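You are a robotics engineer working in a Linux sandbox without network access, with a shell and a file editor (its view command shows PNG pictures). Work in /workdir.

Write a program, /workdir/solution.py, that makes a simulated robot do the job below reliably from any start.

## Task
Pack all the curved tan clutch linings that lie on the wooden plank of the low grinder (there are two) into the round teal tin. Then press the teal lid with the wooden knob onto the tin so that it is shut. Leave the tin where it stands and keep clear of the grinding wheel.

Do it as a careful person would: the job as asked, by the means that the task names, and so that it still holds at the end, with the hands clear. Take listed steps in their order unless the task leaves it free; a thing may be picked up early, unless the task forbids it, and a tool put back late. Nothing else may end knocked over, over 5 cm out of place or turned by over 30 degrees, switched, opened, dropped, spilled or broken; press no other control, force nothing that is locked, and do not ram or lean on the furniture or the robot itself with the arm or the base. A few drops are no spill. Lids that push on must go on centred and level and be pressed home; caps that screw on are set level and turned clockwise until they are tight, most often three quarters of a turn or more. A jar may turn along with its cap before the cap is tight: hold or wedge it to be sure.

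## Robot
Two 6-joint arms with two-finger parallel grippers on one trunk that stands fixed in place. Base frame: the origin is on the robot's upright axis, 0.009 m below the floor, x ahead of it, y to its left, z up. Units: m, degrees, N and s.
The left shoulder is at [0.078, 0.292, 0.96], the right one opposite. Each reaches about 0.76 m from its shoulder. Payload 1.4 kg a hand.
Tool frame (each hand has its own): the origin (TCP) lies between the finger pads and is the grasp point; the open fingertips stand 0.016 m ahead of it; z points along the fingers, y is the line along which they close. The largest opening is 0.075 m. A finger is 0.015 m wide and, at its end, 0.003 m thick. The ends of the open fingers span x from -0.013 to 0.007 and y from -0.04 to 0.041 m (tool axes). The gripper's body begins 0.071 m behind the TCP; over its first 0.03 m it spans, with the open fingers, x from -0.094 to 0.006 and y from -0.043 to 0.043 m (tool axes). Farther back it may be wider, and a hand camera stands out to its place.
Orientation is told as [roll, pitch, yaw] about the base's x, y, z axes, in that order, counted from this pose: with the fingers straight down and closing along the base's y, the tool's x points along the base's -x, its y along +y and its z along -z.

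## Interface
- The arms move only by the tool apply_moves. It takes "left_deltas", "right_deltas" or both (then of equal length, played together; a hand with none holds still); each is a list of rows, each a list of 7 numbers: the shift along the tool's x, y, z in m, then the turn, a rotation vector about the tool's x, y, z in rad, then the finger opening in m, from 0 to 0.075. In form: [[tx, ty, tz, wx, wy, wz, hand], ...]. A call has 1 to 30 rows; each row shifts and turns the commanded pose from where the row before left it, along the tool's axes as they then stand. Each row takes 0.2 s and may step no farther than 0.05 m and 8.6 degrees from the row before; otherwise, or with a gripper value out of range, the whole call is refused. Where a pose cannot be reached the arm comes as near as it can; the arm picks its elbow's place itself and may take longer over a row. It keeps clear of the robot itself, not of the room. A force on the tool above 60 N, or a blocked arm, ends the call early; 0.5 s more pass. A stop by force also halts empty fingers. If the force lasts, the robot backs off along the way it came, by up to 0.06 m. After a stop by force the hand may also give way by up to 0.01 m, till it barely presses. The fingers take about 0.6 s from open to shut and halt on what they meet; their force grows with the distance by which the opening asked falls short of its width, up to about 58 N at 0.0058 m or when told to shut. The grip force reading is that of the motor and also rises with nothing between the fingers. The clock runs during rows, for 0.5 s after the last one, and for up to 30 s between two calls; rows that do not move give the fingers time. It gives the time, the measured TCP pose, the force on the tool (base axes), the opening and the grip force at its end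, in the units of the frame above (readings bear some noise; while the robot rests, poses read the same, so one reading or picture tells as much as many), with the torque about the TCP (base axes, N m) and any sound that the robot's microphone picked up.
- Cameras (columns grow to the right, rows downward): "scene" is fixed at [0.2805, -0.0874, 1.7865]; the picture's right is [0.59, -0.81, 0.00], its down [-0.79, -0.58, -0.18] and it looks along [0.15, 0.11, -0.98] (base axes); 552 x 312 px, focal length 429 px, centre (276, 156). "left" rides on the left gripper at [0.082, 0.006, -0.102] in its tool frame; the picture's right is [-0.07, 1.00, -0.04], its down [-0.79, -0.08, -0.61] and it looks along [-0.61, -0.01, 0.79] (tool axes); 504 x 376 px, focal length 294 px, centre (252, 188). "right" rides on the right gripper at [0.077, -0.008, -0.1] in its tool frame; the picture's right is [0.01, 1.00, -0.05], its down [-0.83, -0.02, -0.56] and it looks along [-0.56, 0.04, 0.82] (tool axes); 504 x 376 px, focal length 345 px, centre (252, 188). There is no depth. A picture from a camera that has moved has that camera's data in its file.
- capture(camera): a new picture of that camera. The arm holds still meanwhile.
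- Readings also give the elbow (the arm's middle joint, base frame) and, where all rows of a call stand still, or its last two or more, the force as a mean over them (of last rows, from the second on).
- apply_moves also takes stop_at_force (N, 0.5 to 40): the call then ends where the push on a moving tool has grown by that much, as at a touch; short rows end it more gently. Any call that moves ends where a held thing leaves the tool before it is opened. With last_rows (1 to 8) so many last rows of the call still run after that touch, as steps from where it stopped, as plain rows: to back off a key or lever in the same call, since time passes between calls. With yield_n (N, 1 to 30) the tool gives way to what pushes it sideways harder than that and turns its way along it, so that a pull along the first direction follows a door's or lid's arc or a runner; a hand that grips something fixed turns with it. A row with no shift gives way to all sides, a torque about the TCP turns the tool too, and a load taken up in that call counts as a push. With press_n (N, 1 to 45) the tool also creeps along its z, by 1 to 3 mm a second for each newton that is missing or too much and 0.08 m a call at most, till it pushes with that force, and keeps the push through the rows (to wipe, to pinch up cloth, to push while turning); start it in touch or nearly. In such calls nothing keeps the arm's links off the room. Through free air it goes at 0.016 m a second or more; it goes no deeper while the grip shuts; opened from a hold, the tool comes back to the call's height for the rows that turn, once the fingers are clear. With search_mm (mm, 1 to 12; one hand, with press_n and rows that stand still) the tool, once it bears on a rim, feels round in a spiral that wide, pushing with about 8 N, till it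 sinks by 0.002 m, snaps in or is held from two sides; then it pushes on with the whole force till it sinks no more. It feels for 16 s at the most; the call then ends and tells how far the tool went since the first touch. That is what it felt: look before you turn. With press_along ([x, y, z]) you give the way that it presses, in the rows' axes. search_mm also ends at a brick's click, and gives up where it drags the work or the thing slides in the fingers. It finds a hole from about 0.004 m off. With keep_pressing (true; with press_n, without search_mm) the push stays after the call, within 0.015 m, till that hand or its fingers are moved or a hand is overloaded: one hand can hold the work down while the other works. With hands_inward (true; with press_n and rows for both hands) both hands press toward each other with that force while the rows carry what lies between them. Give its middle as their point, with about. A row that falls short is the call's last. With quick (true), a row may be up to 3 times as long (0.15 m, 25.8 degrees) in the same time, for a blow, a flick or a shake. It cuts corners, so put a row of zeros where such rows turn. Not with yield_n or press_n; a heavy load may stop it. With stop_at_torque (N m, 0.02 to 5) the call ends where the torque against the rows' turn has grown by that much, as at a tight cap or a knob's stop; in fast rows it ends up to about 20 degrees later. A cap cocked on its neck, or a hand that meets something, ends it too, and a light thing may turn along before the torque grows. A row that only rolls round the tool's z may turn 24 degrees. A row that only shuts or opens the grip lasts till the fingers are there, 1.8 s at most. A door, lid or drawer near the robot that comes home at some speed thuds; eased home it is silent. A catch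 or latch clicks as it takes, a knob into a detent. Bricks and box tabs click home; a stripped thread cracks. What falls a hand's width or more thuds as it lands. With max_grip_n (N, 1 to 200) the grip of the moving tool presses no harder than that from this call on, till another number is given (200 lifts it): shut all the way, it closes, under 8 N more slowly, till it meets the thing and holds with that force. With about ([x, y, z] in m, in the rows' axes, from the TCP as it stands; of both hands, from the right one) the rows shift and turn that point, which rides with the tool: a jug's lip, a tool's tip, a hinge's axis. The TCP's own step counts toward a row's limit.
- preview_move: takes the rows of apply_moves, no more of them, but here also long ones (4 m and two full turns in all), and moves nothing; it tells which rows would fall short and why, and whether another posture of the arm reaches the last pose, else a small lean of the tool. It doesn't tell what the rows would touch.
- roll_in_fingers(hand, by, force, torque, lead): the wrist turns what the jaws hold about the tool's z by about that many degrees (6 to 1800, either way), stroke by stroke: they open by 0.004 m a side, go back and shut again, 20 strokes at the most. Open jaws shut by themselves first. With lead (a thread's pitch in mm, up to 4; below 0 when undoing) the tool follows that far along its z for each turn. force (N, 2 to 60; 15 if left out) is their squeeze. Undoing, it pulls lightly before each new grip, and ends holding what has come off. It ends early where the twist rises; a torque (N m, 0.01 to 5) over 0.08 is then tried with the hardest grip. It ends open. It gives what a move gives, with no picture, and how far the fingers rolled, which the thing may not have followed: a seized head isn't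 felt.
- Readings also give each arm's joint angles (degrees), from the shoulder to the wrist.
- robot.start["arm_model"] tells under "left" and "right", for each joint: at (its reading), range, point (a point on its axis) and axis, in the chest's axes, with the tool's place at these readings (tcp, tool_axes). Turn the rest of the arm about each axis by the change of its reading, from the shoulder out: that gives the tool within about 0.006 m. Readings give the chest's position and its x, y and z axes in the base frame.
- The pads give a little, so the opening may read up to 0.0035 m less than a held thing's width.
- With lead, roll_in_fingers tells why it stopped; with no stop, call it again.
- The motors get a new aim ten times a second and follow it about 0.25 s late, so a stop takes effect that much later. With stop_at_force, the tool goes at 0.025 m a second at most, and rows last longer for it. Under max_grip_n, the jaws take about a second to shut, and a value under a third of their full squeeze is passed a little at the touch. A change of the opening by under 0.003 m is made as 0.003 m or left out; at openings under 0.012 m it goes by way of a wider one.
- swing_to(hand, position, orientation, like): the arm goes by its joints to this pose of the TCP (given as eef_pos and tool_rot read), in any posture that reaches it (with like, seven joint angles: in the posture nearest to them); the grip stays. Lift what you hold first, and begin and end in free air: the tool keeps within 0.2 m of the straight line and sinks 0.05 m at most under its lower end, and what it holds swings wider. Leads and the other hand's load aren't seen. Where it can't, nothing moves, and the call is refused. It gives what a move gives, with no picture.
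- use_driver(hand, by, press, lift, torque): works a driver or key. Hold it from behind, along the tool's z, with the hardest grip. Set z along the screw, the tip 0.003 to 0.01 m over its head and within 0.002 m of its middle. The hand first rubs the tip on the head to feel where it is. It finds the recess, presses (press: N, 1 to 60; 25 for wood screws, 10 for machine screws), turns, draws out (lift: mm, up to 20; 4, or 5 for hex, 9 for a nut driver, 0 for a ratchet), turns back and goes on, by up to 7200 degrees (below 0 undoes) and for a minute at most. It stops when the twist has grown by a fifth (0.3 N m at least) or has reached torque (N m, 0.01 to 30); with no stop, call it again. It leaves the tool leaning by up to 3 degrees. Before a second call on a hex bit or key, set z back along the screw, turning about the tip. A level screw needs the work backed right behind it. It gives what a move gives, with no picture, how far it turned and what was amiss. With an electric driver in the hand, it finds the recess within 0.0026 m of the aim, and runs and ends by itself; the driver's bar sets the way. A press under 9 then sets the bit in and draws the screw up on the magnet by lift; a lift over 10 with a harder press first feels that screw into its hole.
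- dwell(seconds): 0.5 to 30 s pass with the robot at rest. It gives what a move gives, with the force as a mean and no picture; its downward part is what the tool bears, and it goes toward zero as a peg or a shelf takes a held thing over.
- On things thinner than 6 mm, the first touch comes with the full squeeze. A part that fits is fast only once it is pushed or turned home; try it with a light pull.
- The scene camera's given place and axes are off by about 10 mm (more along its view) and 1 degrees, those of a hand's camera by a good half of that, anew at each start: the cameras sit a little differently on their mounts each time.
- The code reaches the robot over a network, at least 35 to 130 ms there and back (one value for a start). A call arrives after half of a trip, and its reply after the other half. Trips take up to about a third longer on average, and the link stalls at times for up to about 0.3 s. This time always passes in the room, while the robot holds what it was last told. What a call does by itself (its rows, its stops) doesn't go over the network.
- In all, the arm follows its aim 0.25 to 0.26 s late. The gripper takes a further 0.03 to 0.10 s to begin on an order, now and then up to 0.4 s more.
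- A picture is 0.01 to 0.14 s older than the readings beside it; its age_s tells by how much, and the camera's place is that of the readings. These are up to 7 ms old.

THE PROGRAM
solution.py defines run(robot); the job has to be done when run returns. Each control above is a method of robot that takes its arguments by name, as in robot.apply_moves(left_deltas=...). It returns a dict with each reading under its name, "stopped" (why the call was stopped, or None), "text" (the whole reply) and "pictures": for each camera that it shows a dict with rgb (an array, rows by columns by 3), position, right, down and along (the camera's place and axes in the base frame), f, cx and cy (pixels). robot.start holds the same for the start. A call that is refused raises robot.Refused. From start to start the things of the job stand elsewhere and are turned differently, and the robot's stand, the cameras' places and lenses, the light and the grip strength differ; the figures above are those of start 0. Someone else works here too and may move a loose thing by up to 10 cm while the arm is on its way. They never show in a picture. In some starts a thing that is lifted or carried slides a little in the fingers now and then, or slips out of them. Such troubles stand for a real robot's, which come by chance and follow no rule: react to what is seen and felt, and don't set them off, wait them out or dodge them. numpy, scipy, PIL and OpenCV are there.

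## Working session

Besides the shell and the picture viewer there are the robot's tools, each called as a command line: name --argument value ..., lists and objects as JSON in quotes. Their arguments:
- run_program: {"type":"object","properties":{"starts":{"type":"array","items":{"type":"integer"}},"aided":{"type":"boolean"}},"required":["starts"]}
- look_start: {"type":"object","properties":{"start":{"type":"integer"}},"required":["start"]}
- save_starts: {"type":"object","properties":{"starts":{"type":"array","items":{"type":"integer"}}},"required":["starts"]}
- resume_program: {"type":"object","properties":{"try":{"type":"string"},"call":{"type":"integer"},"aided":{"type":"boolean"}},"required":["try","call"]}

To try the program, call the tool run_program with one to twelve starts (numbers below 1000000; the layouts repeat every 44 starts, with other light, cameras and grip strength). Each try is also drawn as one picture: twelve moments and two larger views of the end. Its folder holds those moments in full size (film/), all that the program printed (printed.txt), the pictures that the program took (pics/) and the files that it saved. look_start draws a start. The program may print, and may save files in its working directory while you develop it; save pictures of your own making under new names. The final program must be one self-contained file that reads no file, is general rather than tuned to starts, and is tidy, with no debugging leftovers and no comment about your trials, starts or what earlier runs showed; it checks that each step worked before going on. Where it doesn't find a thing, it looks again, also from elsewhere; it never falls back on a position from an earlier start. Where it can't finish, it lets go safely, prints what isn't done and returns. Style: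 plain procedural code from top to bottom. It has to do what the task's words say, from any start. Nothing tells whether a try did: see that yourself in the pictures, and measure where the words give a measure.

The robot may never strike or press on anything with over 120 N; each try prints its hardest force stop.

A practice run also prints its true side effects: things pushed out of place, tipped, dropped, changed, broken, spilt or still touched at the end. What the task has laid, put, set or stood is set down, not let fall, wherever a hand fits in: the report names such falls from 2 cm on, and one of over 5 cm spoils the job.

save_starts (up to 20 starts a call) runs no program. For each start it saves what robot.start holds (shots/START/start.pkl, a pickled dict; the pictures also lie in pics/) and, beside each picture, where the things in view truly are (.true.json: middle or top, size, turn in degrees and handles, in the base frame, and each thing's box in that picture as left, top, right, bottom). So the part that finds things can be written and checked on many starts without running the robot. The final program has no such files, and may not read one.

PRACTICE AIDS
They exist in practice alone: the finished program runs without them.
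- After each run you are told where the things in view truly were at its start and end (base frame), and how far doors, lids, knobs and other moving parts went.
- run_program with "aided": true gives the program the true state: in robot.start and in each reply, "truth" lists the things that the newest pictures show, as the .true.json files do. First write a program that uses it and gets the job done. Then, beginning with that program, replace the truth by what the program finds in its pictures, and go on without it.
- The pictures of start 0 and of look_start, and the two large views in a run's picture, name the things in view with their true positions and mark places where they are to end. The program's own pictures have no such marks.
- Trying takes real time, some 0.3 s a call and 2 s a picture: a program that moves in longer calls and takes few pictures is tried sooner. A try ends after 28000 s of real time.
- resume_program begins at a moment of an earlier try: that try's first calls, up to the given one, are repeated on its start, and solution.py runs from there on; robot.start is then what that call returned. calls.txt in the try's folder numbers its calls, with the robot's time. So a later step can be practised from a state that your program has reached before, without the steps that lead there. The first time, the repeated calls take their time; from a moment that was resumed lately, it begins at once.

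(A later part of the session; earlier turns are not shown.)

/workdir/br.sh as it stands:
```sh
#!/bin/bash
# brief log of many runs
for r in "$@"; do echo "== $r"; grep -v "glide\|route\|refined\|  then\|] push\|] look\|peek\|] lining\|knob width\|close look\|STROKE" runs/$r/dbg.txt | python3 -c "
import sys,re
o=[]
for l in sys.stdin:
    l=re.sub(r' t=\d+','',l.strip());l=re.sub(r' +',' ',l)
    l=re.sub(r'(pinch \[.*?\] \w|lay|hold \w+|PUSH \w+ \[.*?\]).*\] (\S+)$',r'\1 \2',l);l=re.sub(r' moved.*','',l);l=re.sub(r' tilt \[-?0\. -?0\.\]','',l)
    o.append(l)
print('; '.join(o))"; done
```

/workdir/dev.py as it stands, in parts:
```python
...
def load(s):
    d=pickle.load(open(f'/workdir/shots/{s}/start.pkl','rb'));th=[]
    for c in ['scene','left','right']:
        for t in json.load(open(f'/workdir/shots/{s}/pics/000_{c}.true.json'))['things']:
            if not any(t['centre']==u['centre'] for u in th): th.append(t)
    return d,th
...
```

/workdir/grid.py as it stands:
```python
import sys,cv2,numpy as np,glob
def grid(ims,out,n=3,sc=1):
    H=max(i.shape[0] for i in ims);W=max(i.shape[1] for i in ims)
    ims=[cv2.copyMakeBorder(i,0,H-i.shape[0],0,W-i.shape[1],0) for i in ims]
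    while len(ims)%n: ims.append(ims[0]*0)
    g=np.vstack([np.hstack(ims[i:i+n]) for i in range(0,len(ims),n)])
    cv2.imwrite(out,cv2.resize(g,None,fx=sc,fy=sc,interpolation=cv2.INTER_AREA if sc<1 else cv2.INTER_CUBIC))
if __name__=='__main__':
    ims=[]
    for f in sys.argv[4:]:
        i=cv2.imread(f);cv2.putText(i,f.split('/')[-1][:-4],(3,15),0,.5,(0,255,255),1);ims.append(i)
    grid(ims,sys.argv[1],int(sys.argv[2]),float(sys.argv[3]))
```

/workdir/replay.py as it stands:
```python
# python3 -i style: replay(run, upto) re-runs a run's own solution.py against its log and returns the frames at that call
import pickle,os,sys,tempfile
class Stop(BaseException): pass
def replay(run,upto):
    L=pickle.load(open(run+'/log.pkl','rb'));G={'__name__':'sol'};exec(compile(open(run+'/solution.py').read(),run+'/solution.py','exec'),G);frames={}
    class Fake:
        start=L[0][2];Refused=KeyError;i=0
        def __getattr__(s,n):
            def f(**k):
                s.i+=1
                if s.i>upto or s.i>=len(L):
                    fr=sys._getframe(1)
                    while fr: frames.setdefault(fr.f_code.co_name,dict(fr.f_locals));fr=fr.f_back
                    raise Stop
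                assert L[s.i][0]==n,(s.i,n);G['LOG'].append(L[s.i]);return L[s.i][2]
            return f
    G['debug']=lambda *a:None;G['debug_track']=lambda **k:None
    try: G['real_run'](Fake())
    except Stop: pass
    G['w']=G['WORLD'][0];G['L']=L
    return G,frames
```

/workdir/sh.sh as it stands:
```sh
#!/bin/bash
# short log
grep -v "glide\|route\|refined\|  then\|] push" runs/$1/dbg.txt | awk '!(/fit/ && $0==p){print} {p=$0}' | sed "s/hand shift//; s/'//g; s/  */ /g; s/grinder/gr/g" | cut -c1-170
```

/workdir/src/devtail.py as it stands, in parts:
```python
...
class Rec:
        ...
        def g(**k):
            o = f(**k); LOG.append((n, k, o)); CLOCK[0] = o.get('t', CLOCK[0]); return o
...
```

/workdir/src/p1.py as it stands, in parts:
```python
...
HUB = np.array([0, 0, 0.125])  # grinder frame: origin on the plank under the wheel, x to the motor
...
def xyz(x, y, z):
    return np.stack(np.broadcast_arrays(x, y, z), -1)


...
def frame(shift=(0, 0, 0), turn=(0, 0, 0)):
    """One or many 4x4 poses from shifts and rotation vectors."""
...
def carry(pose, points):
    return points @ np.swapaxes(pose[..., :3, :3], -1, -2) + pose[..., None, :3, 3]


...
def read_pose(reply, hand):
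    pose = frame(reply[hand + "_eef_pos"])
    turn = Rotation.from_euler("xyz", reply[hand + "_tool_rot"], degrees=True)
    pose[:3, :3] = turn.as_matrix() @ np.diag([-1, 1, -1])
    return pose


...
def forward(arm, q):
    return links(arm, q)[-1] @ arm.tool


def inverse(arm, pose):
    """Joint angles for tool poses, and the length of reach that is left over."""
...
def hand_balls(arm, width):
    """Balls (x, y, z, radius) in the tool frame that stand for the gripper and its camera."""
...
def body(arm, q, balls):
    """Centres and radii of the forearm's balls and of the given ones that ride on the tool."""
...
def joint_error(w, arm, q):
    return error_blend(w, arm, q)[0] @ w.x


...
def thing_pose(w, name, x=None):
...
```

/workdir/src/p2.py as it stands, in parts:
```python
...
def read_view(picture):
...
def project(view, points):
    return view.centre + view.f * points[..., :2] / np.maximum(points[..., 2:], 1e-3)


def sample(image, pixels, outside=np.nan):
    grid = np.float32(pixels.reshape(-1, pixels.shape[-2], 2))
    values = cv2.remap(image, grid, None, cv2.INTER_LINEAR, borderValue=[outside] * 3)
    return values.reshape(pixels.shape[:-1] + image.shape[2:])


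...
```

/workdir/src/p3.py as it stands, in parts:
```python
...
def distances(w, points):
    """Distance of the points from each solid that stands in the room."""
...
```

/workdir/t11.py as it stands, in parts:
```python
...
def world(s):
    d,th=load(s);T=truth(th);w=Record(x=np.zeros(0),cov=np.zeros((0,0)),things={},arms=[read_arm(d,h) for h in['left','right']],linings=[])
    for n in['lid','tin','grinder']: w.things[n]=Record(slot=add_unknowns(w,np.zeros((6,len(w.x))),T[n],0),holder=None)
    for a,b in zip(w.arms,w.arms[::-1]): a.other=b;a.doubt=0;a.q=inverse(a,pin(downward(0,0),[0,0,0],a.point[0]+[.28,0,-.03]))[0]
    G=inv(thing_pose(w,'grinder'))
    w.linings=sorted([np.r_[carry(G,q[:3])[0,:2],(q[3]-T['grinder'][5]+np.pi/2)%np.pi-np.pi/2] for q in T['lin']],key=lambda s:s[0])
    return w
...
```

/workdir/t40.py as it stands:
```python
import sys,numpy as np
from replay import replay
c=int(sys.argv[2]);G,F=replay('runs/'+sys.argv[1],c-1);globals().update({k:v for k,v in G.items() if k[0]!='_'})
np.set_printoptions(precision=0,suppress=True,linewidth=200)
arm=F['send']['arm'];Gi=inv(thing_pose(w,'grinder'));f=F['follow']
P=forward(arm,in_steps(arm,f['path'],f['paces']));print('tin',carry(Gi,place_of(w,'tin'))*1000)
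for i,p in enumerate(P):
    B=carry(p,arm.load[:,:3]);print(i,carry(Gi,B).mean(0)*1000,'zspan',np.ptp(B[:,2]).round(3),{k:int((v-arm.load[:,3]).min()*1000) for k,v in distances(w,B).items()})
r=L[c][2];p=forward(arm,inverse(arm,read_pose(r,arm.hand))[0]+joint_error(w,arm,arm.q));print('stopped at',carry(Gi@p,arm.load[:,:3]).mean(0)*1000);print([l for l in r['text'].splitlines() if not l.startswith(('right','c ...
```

```bash
cd /workdir && ./br.sh 036_start4580 036_start5165 036_start5840 036_start6065 | cut -c1-2200; ./sh.sh 036_start5255
```

```text
== 036_start4580
[12] second search found grinder; [14] pinch [-0.1435 -0.0744 2.7665] l 1.05; [24] width 0.0191; [25] lay 0.97; [34] CLING 0.34; [37] FILL 0.22; [43] pinch [-0.0444 -0.0598 2.9642] r 0.44; [50] width 0.0189; [51] lay 1.24; [59] CLING 0.18; [62] FILL 0.37; [62] fit [111.5 30.4 -50. ]; [62] hold left 0.45; [74] BLOCKED [ -6.2 3. -13.5]; [78] fit [111.7 29.1 -50.1]; [78] fit [111.7 29.1 -50.1]; [78] hold left -0.46; [90] HEARD thud, thud; [90] STOPPED stopped in row 7 (left hand): the held thing left the tool; the commanded pose is now the measured one []; [113] fit [ -5.6 -5.8 -18.1] tilt [-25.8 -20.8]; [113] fit [ -5.6 -5.8 -18.1] tilt [-25.8 -20.8]; [113] hold right 0.51; [119] fit [ 2.9 5.2 -37.2] tilt [-20.9 -23.7]; [119] fit [ 2.9 5.2 -37.2] tilt [-20.9 -23.7]; [119] hold right -2.29; [126] fit [ 3. 5.1 -37.3] tilt [-20.9 -23.3]; [126] fit [ 3. 5.1 -37.3] tilt [-20.9 -23.3]; [126] hold left -2.49; [143] fit [ 2.9 4.9 -37.3] tilt [-21. -22.6]; [143] fit [ 2.9 4.9 -37.3] tilt [-21. -22.6]; [143] hold right -2.56; [160] fit [ 2.9 4.7 -37.3] tilt [-21.1 -22.2]; [161] end real 488 s
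== 036_start5165
[14] pinch [-0.1383 -0.0743 2.7178] r 1.01; [22] width 0.0194; [23] lay 1.51; [32] CLING 0.13; [35] FILL 0.22; [39] pinch [-0.0519 -0.0541 2.7342] r 0.20; [39] PUSH right [-0.0579 -0.0617 2.7342] 0.61; [52] pinch [-0.0564 -0.0636 2.7175] r 0.56; [60] width 0.0194; [61] lay 1.36; [69] CLING 0.20; [72] FILL 0.30; [72] fit [111.1 37. -49.8]; [72] hold left 1.05; [84] fit [-2.9 -0.4 23.9] tilt [-6.2 5.5]; [91] second search found lid; [91] fit [-1.7 7.7 15.4] tilt [-5. 3.2]; [94] fit [-3.7 4. 13.7] tilt [-5.1 3.6]; [97] fit [ 0.4 -1.5 -9.5] tilt [-4.7 3.5]; [100] fit [ 1.6 -0.8 -6.2] tilt [-0.4 -0.1]; [101] press 5; [102] press 10; [103] press 15; [104] HEARD snap; [104] press 20; [111] fit [ -1.1 -0.6 -12.9] tilt [-0.4 -0.7]; [112] end real 309 s
== 036_start5840
[14] pinch [-0.0674 -0.0201 1.202 ] r 0.93; [22] width 0.0192; [23] lay 1.28; [33] CLING 0.46; [36] FILL 0.23; [40] pinch [-0.1457 -0.0637 2.8145] r 0.82; [47] width 0.0192; [48] lay 1.12; [56] CLING 0.34; [59] FILL 0.25; [59] fit [110.4 40.7 -49.7]; [59] hold left 1.08; [72] fit [-3.4 4.7 20. ] tilt [-5.9 3. ]; [76] fit [-2.8 4. 13.9] tilt [-5.1 3.1]; [82] fit [ -1.7 -2.2 -10. ] tilt [-4.4 3. ]; [103] fit [103.8 48.3 -49.7] tilt [-1.5 0.8]; [103] fit [103.8 48.3 -49.7] tilt [-1.5 0.8]; [103] hold left 1.18; [114] fit [-4.6 5.7 20.7] tilt [-4.5 2.9]; [120] fit [-3.3 1.5 15.2] tilt [-5.5 3.3]; [123] fit [ 0.7 0.6 -10.5] tilt [-3.4 1.4]; [126] fit [-0.2 -0.2 -8.4] tilt [ 2.7 -0.8]; [127] press 5; [128] press 10; [129] press 15; [130] HEARD snap; [130] press 20; [137] fit [ -0.4 0.8 -13.4] tilt [ 0.1 -1.1]; [138] end real 390 s
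== 036_start6065
[14] pinch [-0.0471 -0.0352 1.219 ] r 0.90; [21] pinch [-0.0469 -0.0349 1.2184] r 0.90; [29] pinch [-0.0469 -0.0354 1.2187] r 0.90; [36] pinch [-0.0471 -0.0351 1.2209] r 0.90; [43] width 0.0; [49] pinch [-0.0495 -0.0336 1.2418] r 0.93; [56] pinch [-0.0493 -0.0339 1.2469] r 0.92; [58] second search found tin; [64] pinch [-0.049 -0.0343 1.2443] r 0.92; [71] pinch [-0.0491 -0.0343 1.24 ] r 0.92; [78] pinch [-0.0492 -0.035 1.2155] r 0.93; [85] pinch [-0.0493 -0.0348 1.2302] r 0.93; [89] end real 374 s
[7 t=8] look left [lid, tin] [-3.2 0.3 -7.4] lid:1.00/66/0.11 tin:0.72/64/0.21 gr:0.28/40/0.76
[9 t=12] look left [lid, tin] [-2.4 -2.1 1.4] tin:0.73/64/0.21 lid:1.00/66/0.17 gr:0.24/36/0.77 rim:0.97/40/0.20
[12 t=19] look right [lid] [ 3.8 -2.2 -0.8] tin:0.09/48/1.42 lid:0.92/53/0.19 gr:0.22/39/0.75
[15 t=25] look left [lid, tin] [-1.3 6.1 -3.2] tin:0.65/51/0.20 lid:0.98/61/0.19 gr:0.33/40/0.35 rim:0.95/40/0.20
[17 t=28] look left [lid, tin] [-0.7 1.3 -1. ] lid:0.97/56/0.15 gr:0.24/40/0.19 rim:0.97/32/0.23
[20 t=35] look right [lid, tin] [-0.3 1.7 2.4] tin:0.44/49/0.34 lid:0.64/58/0.23 gr:0.35/40/0.18
[23 t=43] look left [lid, tin] [-0.4 -0.4 0.7] tin:0.78/64/0.22 lid:1.00/66/0.21 gr:0.34/37/0.52 rim:0.93/40/0.21
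[25 t=46] look left [gr, lid, tin] [ 0.5 -0.3 0.7] tin:0.74/64/0.23 lid:1.00/66/0.20 gr:0.87/31/0.15 rim:0.96/40/0.20
[28 t=53] look right [lid, tin] [-0.7 1.1 0.3] tin:0.73/64/0.20 lid:0.85/53/0.22 rim:1.00/40/0.40
[29 t=56] end real 72 s
```

```bash
cd /workdir && ./sh.sh 036_start6065 | sed -n 1,14p; ./sh.sh 036_start6065 | sed -n '/^\[36/,/^\[43/p'; python3 grid.py g.png 3 0.9 runs/036_start5255/v007_left.jpg runs/036_start5255/v015_left.jpg runs/036_start5255/v020_right.jpg runs/036_start6065/v016_right.jpg runs/036_start6065/v038_right.jpg runs/036_start6065/v042_right.jpg
```

```text
[7 t=7] look left [gr, lid, tin] [-7. 4.3 -8.3] lid:0.90/60/0.19 tin:0.70/64/0.20 gr:1.00/40/0.10
[9 t=11] look left [gr, lid, tin] [-1.9 -7.4 3.4] gr:1.00/27/0.18 tin:0.76/64/0.36 lid:1.00/66/0.21 rim:0.93/40/0.59
[12 t=19] look right [gr, lid, tin] [-11. -8. -10.5] gr:1.00/29/0.16 tin:0.81/64/0.30 lid:0.95/53/0.20
[14 t=23] look right [gr, lid, tin] [-0.4 -2.3 -0.1] gr:0.72/40/0.19 tin:0.73/64/0.30 lid:1.00/51/0.24 rim:0.76/38/0.80
[14 t=23] lining [-0.1264 -0.0662 3.0082] 0.79
[14 t=23] lining [-0.0471 -0.0352 1.219 ] 0.76
[14 t=23] pinch [-0.0471 -0.0352 1.219 ] right 0.032 [ 0.0108 1.2018 -0.1077 -0.0022 0.0006] 0.90
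[16 t=33] look right [tin] [-13. -11.6 -20.5] tin:0.40/45/0.60
[16 t=33] close look 0.39 of 0.42 off 17.3
[19 t=40] look right [gr, lid, tin] [ 1.3 -0.3 1.5] gr:1.00/30/0.15 tin:0.77/64/0.37 lid:1.00/55/0.19 rim:0.80/40/0.79
[21 t=42] look right [gr, lid, tin] [ 1.9 4. -1.2] gr:0.85/40/0.39 tin:0.70/64/0.24 lid:1.00/52/0.20 rim:0.75/40/0.40
[21 t=42] lining [-0.1268 -0.0661 3.0044] 0.76
[21 t=42] lining [-0.0469 -0.0349 1.2184] 0.73
[21 t=42] pinch [-0.0469 -0.0349 1.2184] right 0.032 [ 0.0412 1.1989 -0.1191 -0.0018 0.0008] 0.90
[36 t=94] look right [gr, lid, tin] [ 0.4 -0.1 0.5] gr:1.00/40/0.16 tin:0.73/64/0.39 lid:0.97/55/0.18 rim:0.62/39/0.80
[36 t=94] lining [-0.0471 -0.0351 1.2209] 0.75
[36 t=94] lining [-0.1272 -0.0661 3.0133] 0.75
[36 t=94] pinch [-0.0471 -0.0351 1.2209] right 0.032 [ 0.0199 1.2092 -0.1119 -0.003 0.0007] 0.90
[38 t=106] look right [tin] [ 0.2 -0.3 0.4] tin:0.52/30/0.39
[38 t=106] close look 0.28 of 0.46 off 4.7
[40 t=109] look right [] [0. 0. 0.]
[42 t=110] peek
[42 t=110] look right [] [0. 0. 0.]
[43 t=113] width 0.0
```

View /workdir/g.png

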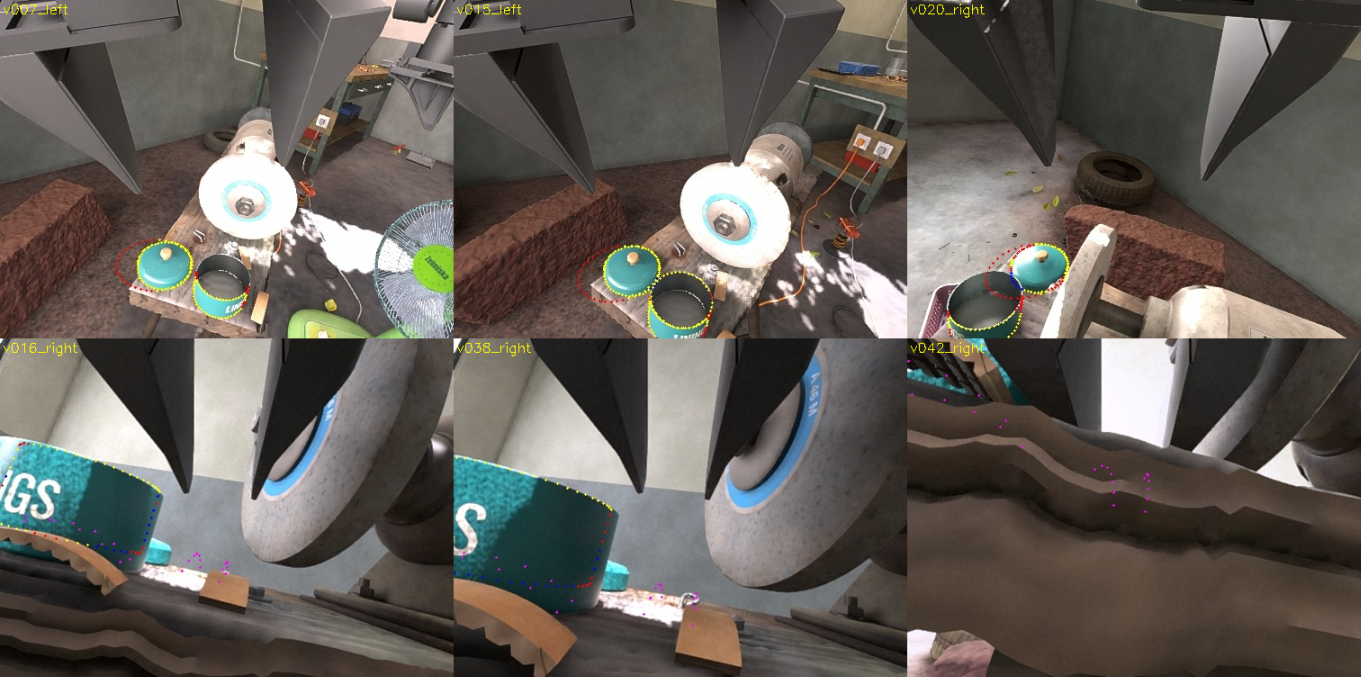

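```bash
cd /workdir && grep -v route runs/036_start4580/dbg.txt | sed -n '/hold left/,/^\[90/p' | cut -c1-170 | head -40; ./sh.sh 036_start5165 | sed -n '/hold/,/^\[100/p';  ./sh.sh 036_start5840 | sed -n '/^\[76/,/^\[103/p'; ls runs/036_start4580/v0[6-9]* runs/036_start5165/v0[7-9]* | xargs -n1 basename | tr '\n' ' '
```

```text
[62 t=132] hold left [-0.466   1.0593 -0.009   0.0065 -0.098 ] 0.45
[66 t=149] look left ['lid'] hand shift [ 1.6  3.3 -0.4] lid:0.67/49/0.54
[66 t=149]   glide [ -0.7  -5.4 -31.4] 0.4
[67 t=150]   glide [-1.5 -2.5  1.1] 0.1
[68 t=151]   glide [-5.5  1.  -8.4] 0.8
[69 t=152]   glide [-1.9  0.3 -4.8] 0.5
[71 t=153] look left ['lid', 'tin'] hand shift [ 0.1 -1.9  0.8] tin:0.80/23/0.27 lid:0.61/66/0.57
[71 t=153]   glide [-1.1 -1.  -3.8] 0.7
[72 t=154]   glide [-0.  -0.3 -2.4] 0.6
[73 t=155]   glide [ 2.9 -1.6  2.2] 0.6
[74 t=156] BLOCKED [ -6.2   3.  -13.5]
[78 t=168] look right ['lid', 'tin'] hand shift [1.8 0.7 0.9] tin:0.93/62/0.22 lid:0.89/28/0.25 rim:0.35/39/0.79
[78 t=168]   fit [111.7  29.1 -50.1] tilt [0. 0.]
[78 t=168]   fit [111.7  29.1 -50.1] tilt [0. 0.]
[78 t=168] hold left [-0.4474  1.1119 -0.0228  0.0083 -0.1195] -0.46
[81 t=178] look left ['lid'] hand shift [-0.1  0.5 -0.3] lid:0.55/48/0.50
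[81 t=178]   glide [  1.1   1.9 -31.5] 0.3
[82 t=180]   glide [-1.1  1.2 -1.2] 0.4
[83 t=181]   glide [-2.4  1.3 -3.5] 0.1
[84 t=182]   glide [-2.9  0.6 -3.4] 0.1
[86 t=183] look left ['lid', 'tin'] hand shift [-1.  -1.1 -0.8] tin:0.70/23/0.48 lid:0.60/42/0.36
[86 t=183]   glide [ 0.2  2.  -0.6] 0.2
[87 t=184]   glide [-1.2 -0.  -0.8] 0.2
[88 t=185] knob width 0.0202
[88 t=185]   glide [ 0.  0. 20.] 0.0
[89 t=186]   glide [ 0.3  2.9 -0.5] 0.4
[90 t=192] HEARD thud, thud
[126 t=294] hold left [-0.6529  0.8081 -0.0146  0.0055  0.0886] -2.49
[128 t=300] look left ['tin'] hand shift [ 1.5  0.  -0.3] tin:0.68/46/0.26
[132 t=311] look right ['tin'] hand shift [ 0.1 -0.6  0.1] tin:0.78/56/0.30 lid:0.00/41/1.29
[135 t=318] look left ['grinder', 'lid', 'tin'] hand shift [ 0.4  0.3 -0.3] grinder:0.93/40/0.19 tin:0.69/58/0.20 lid:0.40/26/0.40
[137 t=321] look left ['grinder', 'tin'] hand shift [-0.1 -1.2 -0. ] grinder:0.89/31/0.19 tin:0.75/58/0.19
[140 t=327] look right ['tin'] hand shift [ 0.7 -1.3  0. ] tin:0.65/50/0.27
[143 t=333] look left ['grinder', 'lid', 'tin'] hand shift [ 0.   0.5 -0.2] grinder:0.91/32/0.23 tin:0.69/51/0.19 lid:0.38/32/0.57
[143 t=333]   fit [  2.9   4.9 -37.3] tilt [-21.  -22.6]
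[143 t=333]   fit [  2.9   4.9 -37.3] tilt [-21.  -22.6]
[143 t=333] hold right [ 0.8128  0.6328 -0.0059  0.0055 -0.2491] -2.56
[146 t=345] look right ['tin'] hand shift [ 0.1 -0.  -0.3] tin:0.49/39/0.43
[150 t=359] look left ['grinder', 'tin'] hand shift [0.2 0.7 1.3] grinder:0.97/40/0.20 tin:0.83/63/0.19
[152 t=363] look left ['grinder', 'lid', 'tin'] hand shift [-0.3  0.2 -0.9] grinder:0.94/40/0.20 tin:0.76/56/0.21 lid:0.39/28/0.58
[72 t=138] hold left [-0.6026 1.0504 0.0002 0.0058 -0.0064] 1.05
[75 t=150] look left [lid] [-0.9 3.4 -1. ] lid:0.88/42/0.30
[77 t=152] look left [lid, tin] [-1.9 -3.2 -2. ] tin:0.74/17/0.45 lid:0.52/48/0.50
[79 t=154] knob width 0.0205
[83 t=165] look left [lid] [ 0.8 -0.4 0.4] lid:0.27/56/0.79
[84 t=165] look right [lid, tin] [1.2 2. 2.3] tin:0.82/64/0.26 lid:0.39/47/0.81
[84 t=165] fit [-2.9 -0.4 23.9] tilt [-6.2 5.5]
[87 t=168] look left [lid, tin] [1.7 1.7 1.4] tin:0.81/32/0.25 lid:0.39/56/0.73
[88 t=168] look right [tin] [-0.3 -0.1 0. ] tin:0.82/64/0.23 lid:0.14/48/1.21 lid:0.10/48/1.23
[90 t=170] look left [lid, tin] [ 0. -0.1 0.2] tin:0.83/32/0.22 lid:0.32/56/0.93
[91 t=170] second search found lid
[91 t=170] look right [lid, tin] [-1. -1.3 0.2] tin:0.84/63/0.20 lid:0.12/52/1.31 lid:0.17/53/1.29
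[91 t=170] fit [-1.7 7.7 15.4] tilt [-5. 3.2]
[93 t=172] look left [lid, tin] [ 0.1 -0.2 0.4] tin:0.84/32/0.20 lid:0.32/54/0.63
[94 t=172] look right [lid, tin] [ 0.4 -0.1 0.3] tin:0.89/61/0.20 lid:0.26/52/0.52
[94 t=172] fit [-3.7 4. 13.7] tilt [-5.1 3.6]
[94 t=172] STROKE
[96 t=175] look left [gr, lid] [-0.9 -1.9 -0.7] gr:0.93/21/0.20 lid:0.75/44/0.48
[97 t=175] look right [lid, tin] [ 0. -0. 0.1] tin:0.76/37/0.21 lid:0.27/52/0.83
[97 t=175] fit [ 0.4 -1.5 -9.5] tilt [-4.7 3.5]
[99 t=177] look left [gr, lid, tin] [-0.3 -0.7 -0.5] gr:1.00/21/0.25 tin:0.65/17/0.20 lid:0.67/42/0.34
[100 t=177] look right [lid, tin] [-0.5 0.2 -0.1] tin:0.88/37/0.24 lid:0.25/44/0.78
[76 t=144] look right [lid, tin] [-0.2 0.2 -0.2] tin:0.88/64/0.22 lid:0.67/52/0.56
[76 t=144] fit [-2.8 4. 13.9] tilt [-5.1 3.1]
[76 t=144] STROKE
[78 t=147] look left [gr, lid] [ 1. 0.5 -0.5] gr:0.86/21/0.26 lid:0.72/43/0.32
[79 t=147] look right [tin] [-0. -0.1 0.1] tin:0.76/39/0.29 lid:0.12/46/1.39 lid:0.09/46/1.45
[81 t=149] look left [gr, lid] [ 0.3 -0.5 -0.3] gr:0.86/21/0.21 lid:0.67/48/0.54
[82 t=149] look right [lid, tin] [ 3.5 -0.6 1. ] tin:0.74/41/0.20 lid:0.70/49/0.57
[82 t=149] fit [ -1.7 -2.2 -10. ] tilt [-4.4 3. ]
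[84 t=151] look left [gr, lid, tin] [-1.8 -1.9 -0. ] gr:0.62/20/0.26 tin:0.53/17/0.38 lid:0.79/43/0.36
[85 t=151] look right [tin] [-0.4 0.2 -0.5] tin:0.88/37/0.30 lid:0.00/44/1.47 lid:0.03/44/1.46
[87 t=154] look left [gr, lid, tin] [ 0.1 -0.2 -0.1] gr:0.85/20/0.21 tin:0.71/17/0.25 lid:0.77/44/0.42
[88 t=154] look right [tin] [0.9 0.8 0.9] tin:0.83/38/0.23 lid:-0.07/42/1.72 lid:-0.09/43/1.64
[90 t=157] look left [gr, lid, tin] [ 0.2 -0.2 -0. ] gr:0.85/20/0.21 tin:0.62/17/0.22 lid:0.73/44/0.41
[91 t=157] look right [tin] [1.3 2.5 0.6] tin:0.81/40/0.37 lid:0.05/44/1.49 lid:0.05/44/1.52
[93 t=163] look left [gr, lid, tin] [ 0.2 -0.2 -0. ] gr:0.85/20/0.20 tin:0.71/17/0.22 lid:0.76/44/0.40
[94 t=163] look right [tin] [ 1.2 -1.1 -0.3] tin:0.55/43/0.44 lid:-0.13/35/2.50 lid:-0.12/36/1.98
[103 t=184] look right [lid, tin] [ 0.4 -1.1 0.1] tin:0.92/60/0.20 lid:0.91/37/0.31 rim:0.85/40/0.50
v062_right.jpg v066_left.jpg v071_left.jpg v078_right.jpg v081_left.jpg v086_left.jpg v097_right.jpg v072_right.jpg v075_left.jpg v077_left.jpg v083_left.jpg v084_right.jpg v087_left.jpg v088_right.jpg v090_left.jpg v091_right.jpg v093_left.jpg v094_right.jpg v096_left.jpg v097_right.jpg v099_left.jpg 
```

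```bash
cd /workdir && python3 grid.py g.png 3 0.9 runs/036_start5165/v088_right.jpg runs/036_start5165/v087_left.jpg runs/036_start5165/v100_right.jpg runs/036_start5840/v085_right.jpg runs/036_start5840/v084_left.jpg runs/036_start4580/v086_left.jpg; OMP_NUM_THREADS=1 python3 t40.py 036_start4580 90 2>&1 | cut -c1-400 | tail -22; python3 - <<'E'
import pickle
L=pickle.load(open('/workdir/runs/036_start4580/log.pkl','rb'))
for i in (67,68,69,70,72,73,74,87,88,89,90):
    r=L[i][2];print(i,r['t'],len(L[i][1].get('left_deltas',[])),r['left_eef_pos'],r['left_joint angles'],r['left_width'],r['left_finger_force'],r['left_wrist_force'])
E
```

```text
tin [[-139.   10.   -0.]]
0 [-113.  122.   24.] zspan 0.0 {'grinder': 67, 'plank': 20, 'tin': 16}
1 [-113.  122.   24.] zspan 0.0 {'grinder': 67, 'plank': 20, 'tin': 16}
2 [-114.  127.   29.] zspan 0.0 {'grinder': 68, 'plank': 25, 'tin': 20}
3 [-116.  133.   32.] zspan 0.0 {'grinder': 72, 'plank': 27, 'tin': 26}
4 [-127.  140.   45.] zspan 0.001 {'grinder': 79, 'plank': 40, 'tin': 30}
5 [-140.  143.   60.] zspan 0.001 {'grinder': 89, 'plank': 55, 'tin': 35}
6 [-156.  145.   75.] zspan 0.001 {'grinder': 102, 'plank': 70, 'tin': 43}
7 [-151.  126.   73.] zspan 0.002 {'grinder': 91, 'plank': 67, 'tin': 26}
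8 [-147.  106.   72.] zspan 0.003 {'grinder': 84, 'plank': 66, 'tin': 17}
9 [-144.   87.   72.] zspan 0.005 {'grinder': 80, 'plank': 65, 'tin': 15}
10 [-143.   67.   72.] zspan 0.006 {'grinder': 74, 'plank': 65, 'tin': 15}
11 [-142.   47.   73.] zspan 0.007 {'grinder': 65, 'plank': 65, 'tin': 15}
12 [-143.   27.   75.] zspan 0.008 {'grinder': 59, 'plank': 66, 'tin': 16}
13 [-145.    7.   77.] zspan 0.009 {'grinder': 56, 'plank': 68, 'tin': 18}
stopped at [-151.  133.   81.]
['t: 191.6', 'left_eef_pos: [0.655, 0.0241, 0.6728]', 'left_tool_rot: [-0.2, -67.9, -28.0]', 'left_wrist_force: [0.6, 0.4, -1.2]', 'left_ft_torque: [-0.01, 0.03, 0.04]', 'left_width: 0.0', 'left_finger_force: 42.8', 'left_joint angles: [24.0, 83.1, 0.0, 68.9, -39.8, 86.1, -1.5]', 'left_elbow: [0.3181, 0.185, 0.9919]', "left joints allow a turn about the tool's z of: [110.0, -120.0]", 'heard: thud,
67 150.4 4 [0.6654, -0.0118, 0.5928] [27.1, 113.2, 0.0, 17.2, -12.9, 89.0, -1.0] 0.0439 0.2 [-2.8, 0.5, 3.4]
68 151.2 1 [0.6692, -0.0154, 0.6024] [27.2, 112.3, 0.0, 17.3, -12.8, 89.2, -0.9] 0.0439 0.2 [2.0, -0.2, -3.0]
69 152.4 2 [0.6656, -0.0147, 0.5987] [27.3, 110.1, 0.0, 22.6, -15.6, 89.2, -0.9] 0.0439 0.1 [5.9, -1.6, -4.4]
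70 153.2 1 [0.6651, -0.0144, 0.5956] [27.3, 111.8, 0.0, 19.7, -14.3, 89.2, -0.9] 0.0439 0.0 [-5.0, 2.4, 4.7]
72 154.1 1 [0.6641, -0.0151, 0.5942] [27.4, 112.2, 0.0, 19.1, -14.0, 89.3, -0.9] 0.0439 0.1 [0.4, 1.0, 1.5]
73 154.9 1 [0.6617, -0.0139, 0.5896] [27.4, 114.9, 0.0, 13.8, -10.3, 89.2, -0.9] 0.0439 0.1 [1.3, 0.1, 0.2]
74 155.7 1 [0.6704, -0.0186, 0.6054] [27.5, 112.5, 0.0, 17.0, -13.7, 89.4, -1.0] 0.0439 0.1 [2.7, -0.2, -3.8]
87 183.7 1 [0.6646, -0.0138, 0.5949] [27.4, 109.7, 0.0, 26.9, -22.1, 89.8, 0.3] 0.0439 0.1 [-3.7, 1.1, 0.3]
88 185.0 2 [0.665, -0.0133, 0.5951] [27.4, 109.7, 0.0, 26.9, -22.1, 90.1, 0.3] 0.0202 53.4 [-2.7, 1.9, 0.7]
89 186.4 3 [0.6637, -0.0168, 0.6159] [27.7, 101.9, 0.0, 38.5, -26.2, 90.0, 0.3] 0.0202 55.0 [2.1, -0.8, -1.5]
90 191.6 13 [0.655, 0.0241, 0.6728] [24.0, 83.1, 0.0, 68.9, -39.8, 86.1, -1.5] 0.0 42.8 [0.6, 0.4, -1.2]
```

View /workdir/g.png

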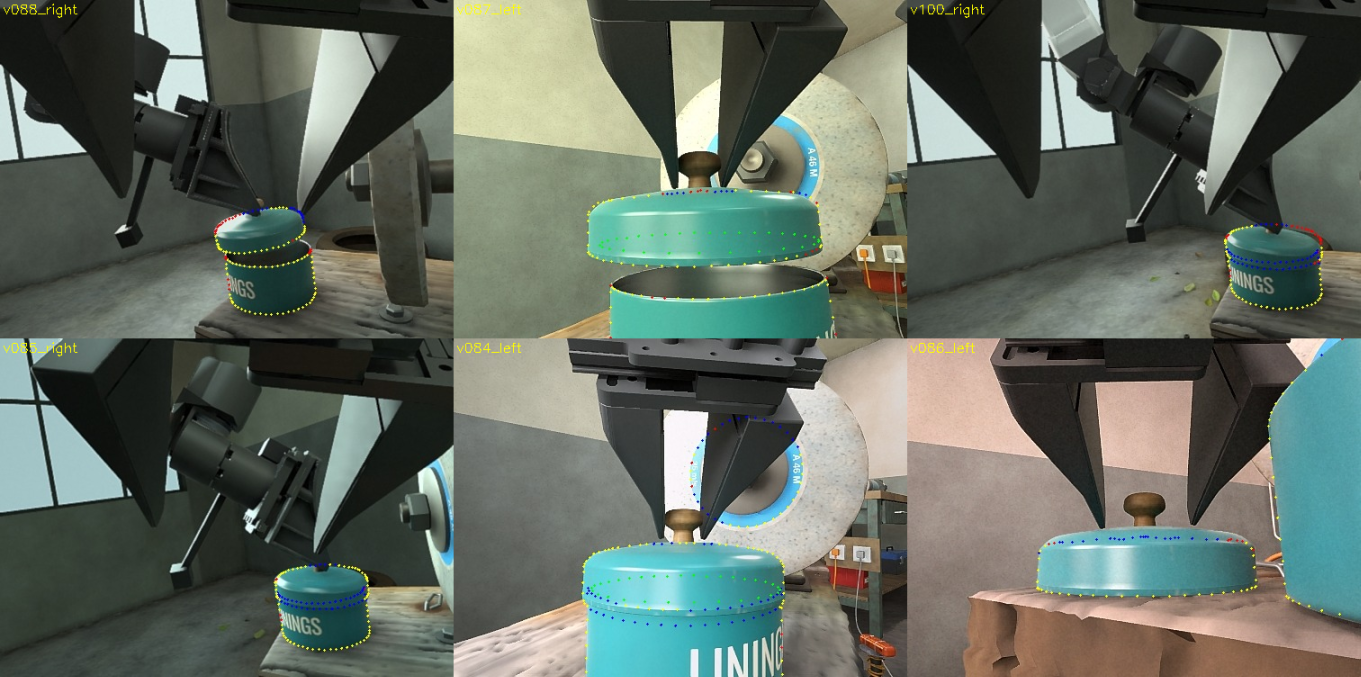

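```bash
cd /workdir && cat > wheelturn.py <<'E'
from dev import *
import re
r='runs/'+sys.argv[1]
w=pickle.load(open(r+'/world.pkl','rb'));L=pickle.load(open(r+'/log.pkl','rb'));ref=None;o=[]
for l in open(r+'/dbg.txt'):
    m=re.match(r'\[(\d+) .*look (\w+) (\[.*?\]) hand',l)
    if m and 'grinder' in m[3]:
        i=int(m[1]);a=w.arms[m[2]=='right'];q=inverse(a,read_pose([x[2] for x in L[:i] if 'left_eef_pos' in x[2]][-1],a.hand))[0]
        C=inv(forward(a,q+joint_error(w,a,q))@a.mount)@thing_pose(w,'grinder');v=read_view(L[i][2]['pictures'][a.hand])
        an=np.radians(np.arange(720)/2);R=np.linspace(.043,.049,5)[:,None]
        p=sample(v.rgb,project(v,carry(C,HUB+xyz(-.0127,R*np.sin(an),R*np.cos(an))))).mean(0);s=p[:,0]/p[:,2];s=np.where(s<.9,s,np.nan);s=np.nan_to_num(s-np.nanmedian(s));s-=uniform_filter1d(s,160,mode='wrap')
        if ref is None: ref=s
        c=[np.roll(s,k)@ref/norm(s)/norm(ref) for k in range(-30,31)];o.append(f"{i}{a.hand[0]}:{(np.argmax(c)-30)/2}({max(c):.1f})")
print(' '.join(o))
E
python3 wheelturn.py 036_start5165 2>/dev/null; cat t36.py
```

```text
7l:0.0(1.0) 9l:0.0(0.9) 25r:-2.5(0.3) 35r:-0.5(0.5) 37r:0.0(0.9) 96l:3.0(0.6) 99l:2.5(0.7) 111r:3.5(0.5)
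import sys,numpy as np
from replay import replay
np.set_printoptions(precision=1,suppress=True,linewidth=200)
for c in map(int,sys.argv[2:]):
    G,F=replay('runs/'+sys.argv[1],c);globals().update({k:v for k,v in G.items() if k[0]!='_'})
    np.set_printoptions(precision=1,suppress=True,linewidth=200)
    arm=w.arms[1];q=true_joints(w,arm);balls=hand_balls(arm,arm.width);C,r=body(arm,q,balls)
    Gi=inv(thing_pose(w,'grinder'))
    print(c,L[c][0],'width',arm.width,'tcp',(Gi@forward(arm,q))[:3,3]*1000,'lead',np.degrees(arm.aim-arm.q),'F',L[c][2].get('right_wrist_force'))
    for k,v in distances(w,C).items():
        i=np.argmin(v-r);print('  ',k,round((v-r)[i]*1000,1),'ball',i,(carry(inv(forward(arm,q)),C[i])[0]*1000).round(),r[i],(carry(Gi,C[i])[0]*1000).round())
    if 'push_lining' in F and 'poses' in F['push_lining']:
        P=F['push_lining']['poses'];print('  plan',((Gi@P)[:,:3,3]*1000).tolist())
```

```bash
cd /workdir && printf 'def run(robot):\n    pass\n' > solution.py; sed -n '/^\[39.*PUSH/,/^\[62/p' runs/036_start5165/dbg.txt | cut -c1-150; grep route runs/036_start5165/dbg.txt | tail -12
```

```text
[39 t=74] PUSH right [-0.0579 -0.0617  2.7342] [] 0.61
[39 t=74] route 1 1 enough 2.0 got 2.1 ends 7.6 3.0
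[41 t=85] look right ['tin'] hand shift [6.1 1.2 4.3] tin:0.62/29/0.32
[41 t=85] route 2 2 enough 2.0 got 2.5 ends 2.3 2.0
[43 t=87] look right ['tin'] hand shift [0.7 2.4 1.3] tin:0.63/31/0.23
[43 t=87]   glide [ -0.8  -2.4 -12.5] 0.5
[44 t=88]   glide [-1.2 -0.3 -0.4] 0.2
[46 t=90] peek
[46 t=90] look right ['tin'] hand shift [ 0.3 -1.1  0. ] tin:0.57/30/0.41
[47 t=91] route 3 1 enough 2.0 got 2.8 ends 1.9 8.9
[50 t=97] look right ['lid', 'tin'] hand shift [-1.3 -0.4 -0.1] tin:0.83/57/0.20 lid:0.90/31/0.18 rim:0.95/31/0.39
[50 t=97] route 1 1 enough 2.0 got 4.7 ends 4.8 4.7
[52 t=100] look right ['lid', 'tin'] hand shift [-0.2 -0.1 -0.9] tin:0.75/59/0.20 lid:1.00/24/0.18 rim:0.89/23/0.30
[52 t=100] lining [-0.0564 -0.0636  2.7175] 0.77
[52 t=100] pinch [-0.0564 -0.0636  2.7175] right 0.046 [-2.7232  0.7724  0.1424  0.0023  0.0014] 0.56
[52 t=100] route 1 1 enough 2.0 got 3.0 ends 4.7 3.0
[55 t=110] look right [] hand shift [0. 0. 0.]
[55 t=110] close look 0.60 of 0.62 off 1.5
[55 t=110] route 1 4 enough 2.0 got 3.0 ends 3.0 1.3
[57 t=112] look right [] hand shift [0. 0. 0.]
[57 t=112] close look 0.55 of 0.56 off 0.9
[57 t=112]   glide [ -2.4  -0.1 -14. ] 0.2
[58 t=113]   glide [-0.1 -0.2  0.2] 0.3
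[59 t=113] peek
[59 t=113] look right ['tin'] hand shift [ 0.5  0.1 -0.6] tin:0.65/20/0.31
[60 t=116] width 0.0194
[61 t=116] peek
[61 t=116] look right [] hand shift [0. 0. 0.]
[61 t=116] lay [-0.0872  0.5994  0.0729  0.0009  0.0004  0.0232] 1.36
[61 t=116] route 4 2 enough 2.0 got 2.2 ends 0.8 1.8
[63 t=124] look right ['lid', 'tin'] hand shift [-0.9  0.4 -1. ] tin:0.72/36/0.26 lid:0.74/27/0.20 rim:0.80/35/0.61
[63 t=124]   glide [2.4 0.4 2.3] 0.5
[64 t=125]   glide [-1.5  0.6 -0.3] 0.3
[64 t=125]   glide [ -1.5   0.6 -51.3] 0.3
[65 t=127]   glide [-2.1 -1.9  0. ] 0.4
[66 t=127] peek
[66 t=127] look right ['tin'] hand shift [-2.3 -0.3 -1.9] tin:0.88/64/0.25 rim:0.24/27/1.01
[67 t=128]   glide [-1.6 -2.8 51.2] 0.5
[68 t=130]   glide [ 0.3 -0.1  1.5] 0.2
[69 t=130] look right ['lid', 'tin'] hand shift [-1.4  1.1 -0.8] tin:0.56/36/0.23 lid:0.97/29/0.30 rim:0.83/35/0.59
[69 t=130] CLING 0.20
[69 t=130] route 1 1 enough 2.0 got 2.6 ends 2.6 5.4
[72 t=138] look right ['lid', 'tin'] hand shift [-0.6 -1.3 -4.7] tin:0.47/64/0.38 lid:0.95/59/0.21 rim:0.62/40/0.42
[72 t=138] FILL 0.30
[72 t=138]   fit [111.1  37.  -49.8] tilt [0. 0.]
[72 t=138] hold left [-0.6026  1.0504  0.0002  0.0058 -0.0064] 1.05
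[72 t=138] route 1 1 enough 2.0 got 2.8 ends 5.5 9.8
[73 t=145] route 1 2 enough 2.0 got 3.0 ends 9.3 2.4
[75 t=150] look left ['lid'] hand shift [-0.9  3.4 -1. ] lid:0.88/42/0.30
[75 t=150]   glide [ -0.8  -1.3 -33.3] 0.3
[76 t=152]   glide [-0.6  0.7 -1.6] 0.6
[77 t=152] look left ['lid', 'tin'] hand shift [-1.9 -3.2 -2. ] tin:0.74/17/0.45 lid:0.52/48/0.50
[77 t=152]   glide [ 2.2  1.4 -1. ] 0.6
[78 t=153]   glide [-0.7 -1.3 -1. ] 0.3
[79 t=154] knob width 0.0205
[79 t=154]   glide [ 0.  0. 20.] 0.0
[80 t=156]   glide [-0.4  2.8 -2.7] 0.6
[80 t=156] route 2 1 enough 2.0 got 2.1 ends 2.4 2.6
[81 t=161] route 1 1 enough 2.0 got 5.6 ends 9.9 5.6
[83 t=165] look left ['lid'] hand shift [ 0.8 -0.4  0.4] lid:0.27/56/0.79
[84 t=165] look right ['lid', 'tin'] hand shift [1.2 2.  2.3] tin:0.82/64/0.26 lid:0.39/47/0.81
[84 t=165]   fit [-2.9 -0.4 23.9] tilt [-6.2  5.5]
[84 t=165]   glide [ -1.    2.4 -10.4] 2.6
[85 t=167]   glide [-5.   3.2 -6.2] 1.5
[86 t=168]   glide [-1.   0.4 -0.7] 0.3
[87 t=168] look left ['lid', 'tin'] hand shift [1.7 1.7 1.4] tin:0.81/32/0.25 lid:0.39/56/0.73
[88 t=168] look right ['tin'] hand shift [-0.3 -0.1  0. ] tin:0.82/64/0.23 lid:0.14/48/1.21 lid:0.10/48/1.23
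[88 t=168] route 1 1 enough 2.0 got 4.7 ends 5.5 5.3
[90 t=170] look left ['lid', 'tin'] hand shift [ 0.  -0.1  0.2] tin:0.83/32/0.22 lid:0.32/56/0.93
[91 t=170] second search found lid
[91 t=170] look right ['lid', 'tin'] hand shift [-1.  -1.3  0.2] tin:0.84/63/0.20 lid:0.12/52/1.31 lid:0.17/53/1.29
[91 t=170]   fit [-1.7  7.7 15.4] tilt [-5.   3.2]
[91 t=170]   glide [-3.  -4.1 -2.3] 0.4
[92 t=172]   glide [-1.2 -0.2 -0.1] 0.3
[93 t=172] look left ['lid', 'tin'] hand shift [ 0.1 -0.2  0.4] tin:0.84/32/0.20 lid:0.32/54/0.63
[94 t=172] look right ['lid', 'tin'] hand shift [ 0.4 -0.1  0.3] tin:0.89/61/0.20 lid:0.26/52/0.52
[94 t=172]   fit [-3.7  4.  13.7] tilt [-5.1  3.6]
[94 t=172] STROKE
[96 t=175] look left ['grinder', 'lid'] hand shift [-0.9 -1.9 -0.7] grinder:0.93/21/0.20 lid:0.75/44/0.48
[97 t=175] look right ['lid', 'tin'] hand shift [ 0.  -0.   0.1] tin:0.76/37/0.21 lid:0.27/52/0.83
[97 t=175]   fit [ 0.4 -1.5 -9.5] tilt [-4.7  3.5]
[99 t=177] look left ['grinder', 'lid', 'tin'] hand shift [-0.3 -0.7 -0.5] grinder:1.00/21/0.25 tin:0.65/17/0.20 lid:0.67/42/0.34
[100 t=177] look right ['lid', 'tin'] hand shift [-0.5  0.2 -0.1] tin:0.88/37/0.24 lid:0.25/44/0.78
[100 t=177]   fit [ 1.6 -0.8 -6.2] tilt [-0.4 -0.1]
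[101 t=179] press 5 moved [-1.3 -0.2 -2.1] F [3.2, -2.0, -0.1]
[102 t=182] press 10 moved [-3.6 -0.  -5.6] F [3.5, -3.4, 1.1]
[103 t=184] press 15 moved [-7.2  1.2 -9.7] F [2.5, -2.8, 7.9]
[104 t=186] HEARD snap
[104 t=186] press 20 moved [-12.7   2.6 -16.3] F [0.5, -0.6, 14.6]
[106 t=189]   glide [ 0.  0. 30.] 0.0
[107 t=191]   glide [ 2.5 -1.2  4.4] 0.7
[107 t=191] route 3 1 enough 2.0 got 2.9 ends 1.4 9.8
[109 t=197] route 1 1 enough 2.0 got 8.6 ends 8.6 11.5
[111 t=199] look right ['grinder', 'lid', 'tin'] hand shift [-2.   0.9  0.7] grinder:0.57/27/0.19 tin:0.95/39/0.20 lid:0.73/59/0.18
[111 t=199]   fit [ -1.1  -0.6 -12.9] tilt [-0.4 -0.7]
[111 t=199] route 1 1 enough 2.0 got 9.8 ends 11.4 9.8
[112 t=203] end real 309 s
[52 t=100] route 1 1 enough 2.0 got 3.0 ends 4.7 3.0
[55 t=110] route 1 4 enough 2.0 got 3.0 ends 3.0 1.3
[61 t=116] route 4 2 enough 2.0 got 2.2 ends 0.8 1.8
[69 t=130] route 1 1 enough 2.0 got 2.6 ends 2.6 5.4
[72 t=138] route 1 1 enough 2.0 got 2.8 ends 5.5 9.8
[73 t=145] route 1 2 enough 2.0 got 3.0 ends 9.3 2.4
[80 t=156] route 2 1 enough 2.0 got 2.1 ends 2.4 2.6
[81 t=161] route 1 1 enough 2.0 got 5.6 ends 9.9 5.6
[88 t=168] route 1 1 enough 2.0 got 4.7 ends 5.5 5.3
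[107 t=191] route 3 1 enough 2.0 got 2.9 ends 1.4 9.8
[109 t=197] route 1 1 enough 2.0 got 8.6 ends 8.6 11.5
[111 t=199] route 1 1 enough 2.0 got 9.8 ends 11.4 9.8
```

resume_program --try "036_start5165" --call 52

```text
start 5165: the program ran to its end; ended at 100 s after 0 calls; force stops 0; side effects: none; picture: runs/037_start5165/film.png
truly, at the start (base frame, m): clutch lining middle [0.542, -0.133, 0.549], turned -84.0 degrees; packing tin middle [0.553, -0.027, 0.567], turned -91.0 degrees; clutch lining middle [0.481, -0.069, 0.549], turned -84.0 degrees; low grinder wheel middle [0.703, -0.306, 0.667], turned to -0.0 degrees (shut 0.0, open 360.0)
truly, at the end (base frame, m): clutch lining middle [0.532, -0.134, 0.549], turned -84.0 degrees; packing tin middle [0.553, -0.027, 0.567], turned -91.0 degrees; clutch lining middle [0.553, -0.025, 0.553], turned -18.0 degrees; lid middle [0.664, 0.011, 0.564], turned -91.0 degrees; low grinder wheel middle [0.703, -0.306, 0.667], turned to 3.1 degrees (shut 0.0, open 360.0); low grinder switch middle [0.658, -0.346, 0.58], turned to -12.0 degrees (shut -12.0, open 12.0)
truly, parts that move: low grinder wheel turns from 0 (shut) to 360 (open) degrees: -0 at the start, -0 to 3.1 on the way, 3.1 at the end; low grinder switch turns from -12 (shut) to 12 (open) degrees: -12 at the start, -12 to -12 on the way, -12 at the end
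```

```bash
cd /workdir && cat > t44.py <<'E'
# clearance of commanded and reached poses to the grinder, with the run's final calibration
from dev import *
r='runs/'+sys.argv[1];w=pickle.load(open(r+'/world.pkl','rb'));L=pickle.load(open(r+'/log.pkl','rb'));np.set_printoptions(precision=0)
for a in w.arms:
    P=read_pose(L[0][2],a.hand);wd=a.width
    for i,(n,k,o) in enumerate(L):
        if n=='swing_to' and k['hand']==a.hand: P=read_pose(o,a.hand)
        if a.hand+'_deltas' in k:
            Ps=[P]
            for row in k[a.hand+'_deltas']: P=P@frame(row[:3],row[3:6]);Ps.append(P)
            q=inverse(a,np.array(Ps+[read_pose(o,a.hand)]))[0];q=np.array([x+joint_error(w,a,x) for x in q]);b=hand_balls(a,o[a.hand+'_width'])
            C,rad=body(a,q,b);g=(distances(w,C)['grinder']-rad)*1000;j,m=np.unravel_index(g[:-1].argmin(),g[:-1].shape)
            if g.min()<float(sys.argv[2]): print(a.hand[0],i,f'cmd {g[j,m]:.0f} row {j}/{len(Ps)-1} end {g[-1].min():.0f} ball',carry(inv(forward(a,q[j])),C[j,m])[0]*1000,rad[m],'at',carry(inv(thing_pose(w,'grinder')),C[j,m])[0]*1000,'w',o[a.hand+'_width'])
E
python3 t44.py 036_start5165 24; python3 grid.py g.png 3 0.9 runs/036_start5165/v041_right.jpg runs/036_start5165/v043_right.jpg runs/036_start5165/v046_right.jpg
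```

```text
r 18 cmd 18 row 7/7 end 19 ball [ -45.   70. -166.] 0.04 at [-71. -37. 198.] w 0.046
r 20 cmd 17 row 2/2 end 19 ball [ -45.   70. -166.] 0.04 at [-70. -36. 186.] w 0.046
r 22 cmd 17 row 2/2 end 18 ball [ -45.   70. -166.] 0.04 at [-70. -36. 186.] w 0.0194
r 24 cmd 16 row 2/21 end 57 ball [-86.  35. -78.] 0.009 at [-41. -51. 109.] w 0.0194
r 40 cmd 16 row 13/18 end 22 ball [-33. -15. -18.] 0.001 at [-47. -34. 124.] w 0.0122
r 42 cmd 20 row 5/5 end 20 ball [-93. -23. -54.] 0.001 at [-49. -35. 136.] w 0.0
r 44 cmd 19 row 1/2 end 18 ball [-93. -23. -54.] 0.001 at [-48. -36. 130.] w 0.0
r 45 cmd 20 row 0/3 end 33 ball [-93. -23. -54.] 0.001 at [-47. -38. 125.] w 0.0
r 56 cmd 13 row 6/6 end 14 ball [-93.  46. -54.] 0.001 at [-34. -36. 138.] w 0.0448
r 58 cmd 13 row 0/2 end 15 ball [-93.  46. -54.] 0.001 at [-34. -36. 138.] w 0.0448
r 60 cmd 18 row 2/2 end 17 ball [-93.  33. -54.] 0.001 at [-37. -49. 124.] w 0.0194
r 62 cmd 18 row 0/20 end 57 ball [-93.  33. -54.] 0.001 at [-37. -49. 124.] w 0.0194
```

resume_program --try "036_start5165" --call 41

```text
start 5165: the program ran to its end; ended at 85 s after 0 calls; force stops 0; side effects: none; picture: runs/038_start5165/film.png
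truly, at the start (base frame, m): clutch lining middle [0.542, -0.133, 0.549], turned -84.0 degrees; packing tin middle [0.553, -0.027, 0.567], turned -91.0 degrees; clutch lining middle [0.481, -0.069, 0.549], turned -84.0 degrees; low grinder wheel middle [0.703, -0.306, 0.667], turned to -0.0 degrees (shut 0.0, open 360.0)
truly, at the end (base frame, m): clutch lining middle [0.542, -0.133, 0.549], turned -84.0 degrees; packing tin middle [0.553, -0.027, 0.567], turned -91.0 degrees; clutch lining middle [0.553, -0.025, 0.553], turned -18.0 degrees; lid middle [0.664, 0.011, 0.564], turned -91.0 degrees; low grinder switch middle [0.658, -0.346, 0.58], turned to -12.0 degrees (shut -12.0, open 12.0); low grinder wheel middle [0.703, -0.306, 0.667], turned to 3.1 degrees (shut 0.0, open 360.0)
truly, parts that move: low grinder wheel turns from 0 (shut) to 360 (open) degrees: -0 at the start, -0 to 3.1 on the way, 3.1 at the end; low grinder switch turns from -12 (shut) to 12 (open) degrees: -12 at the start, -12 to -12 on the way, -12 at the end
```

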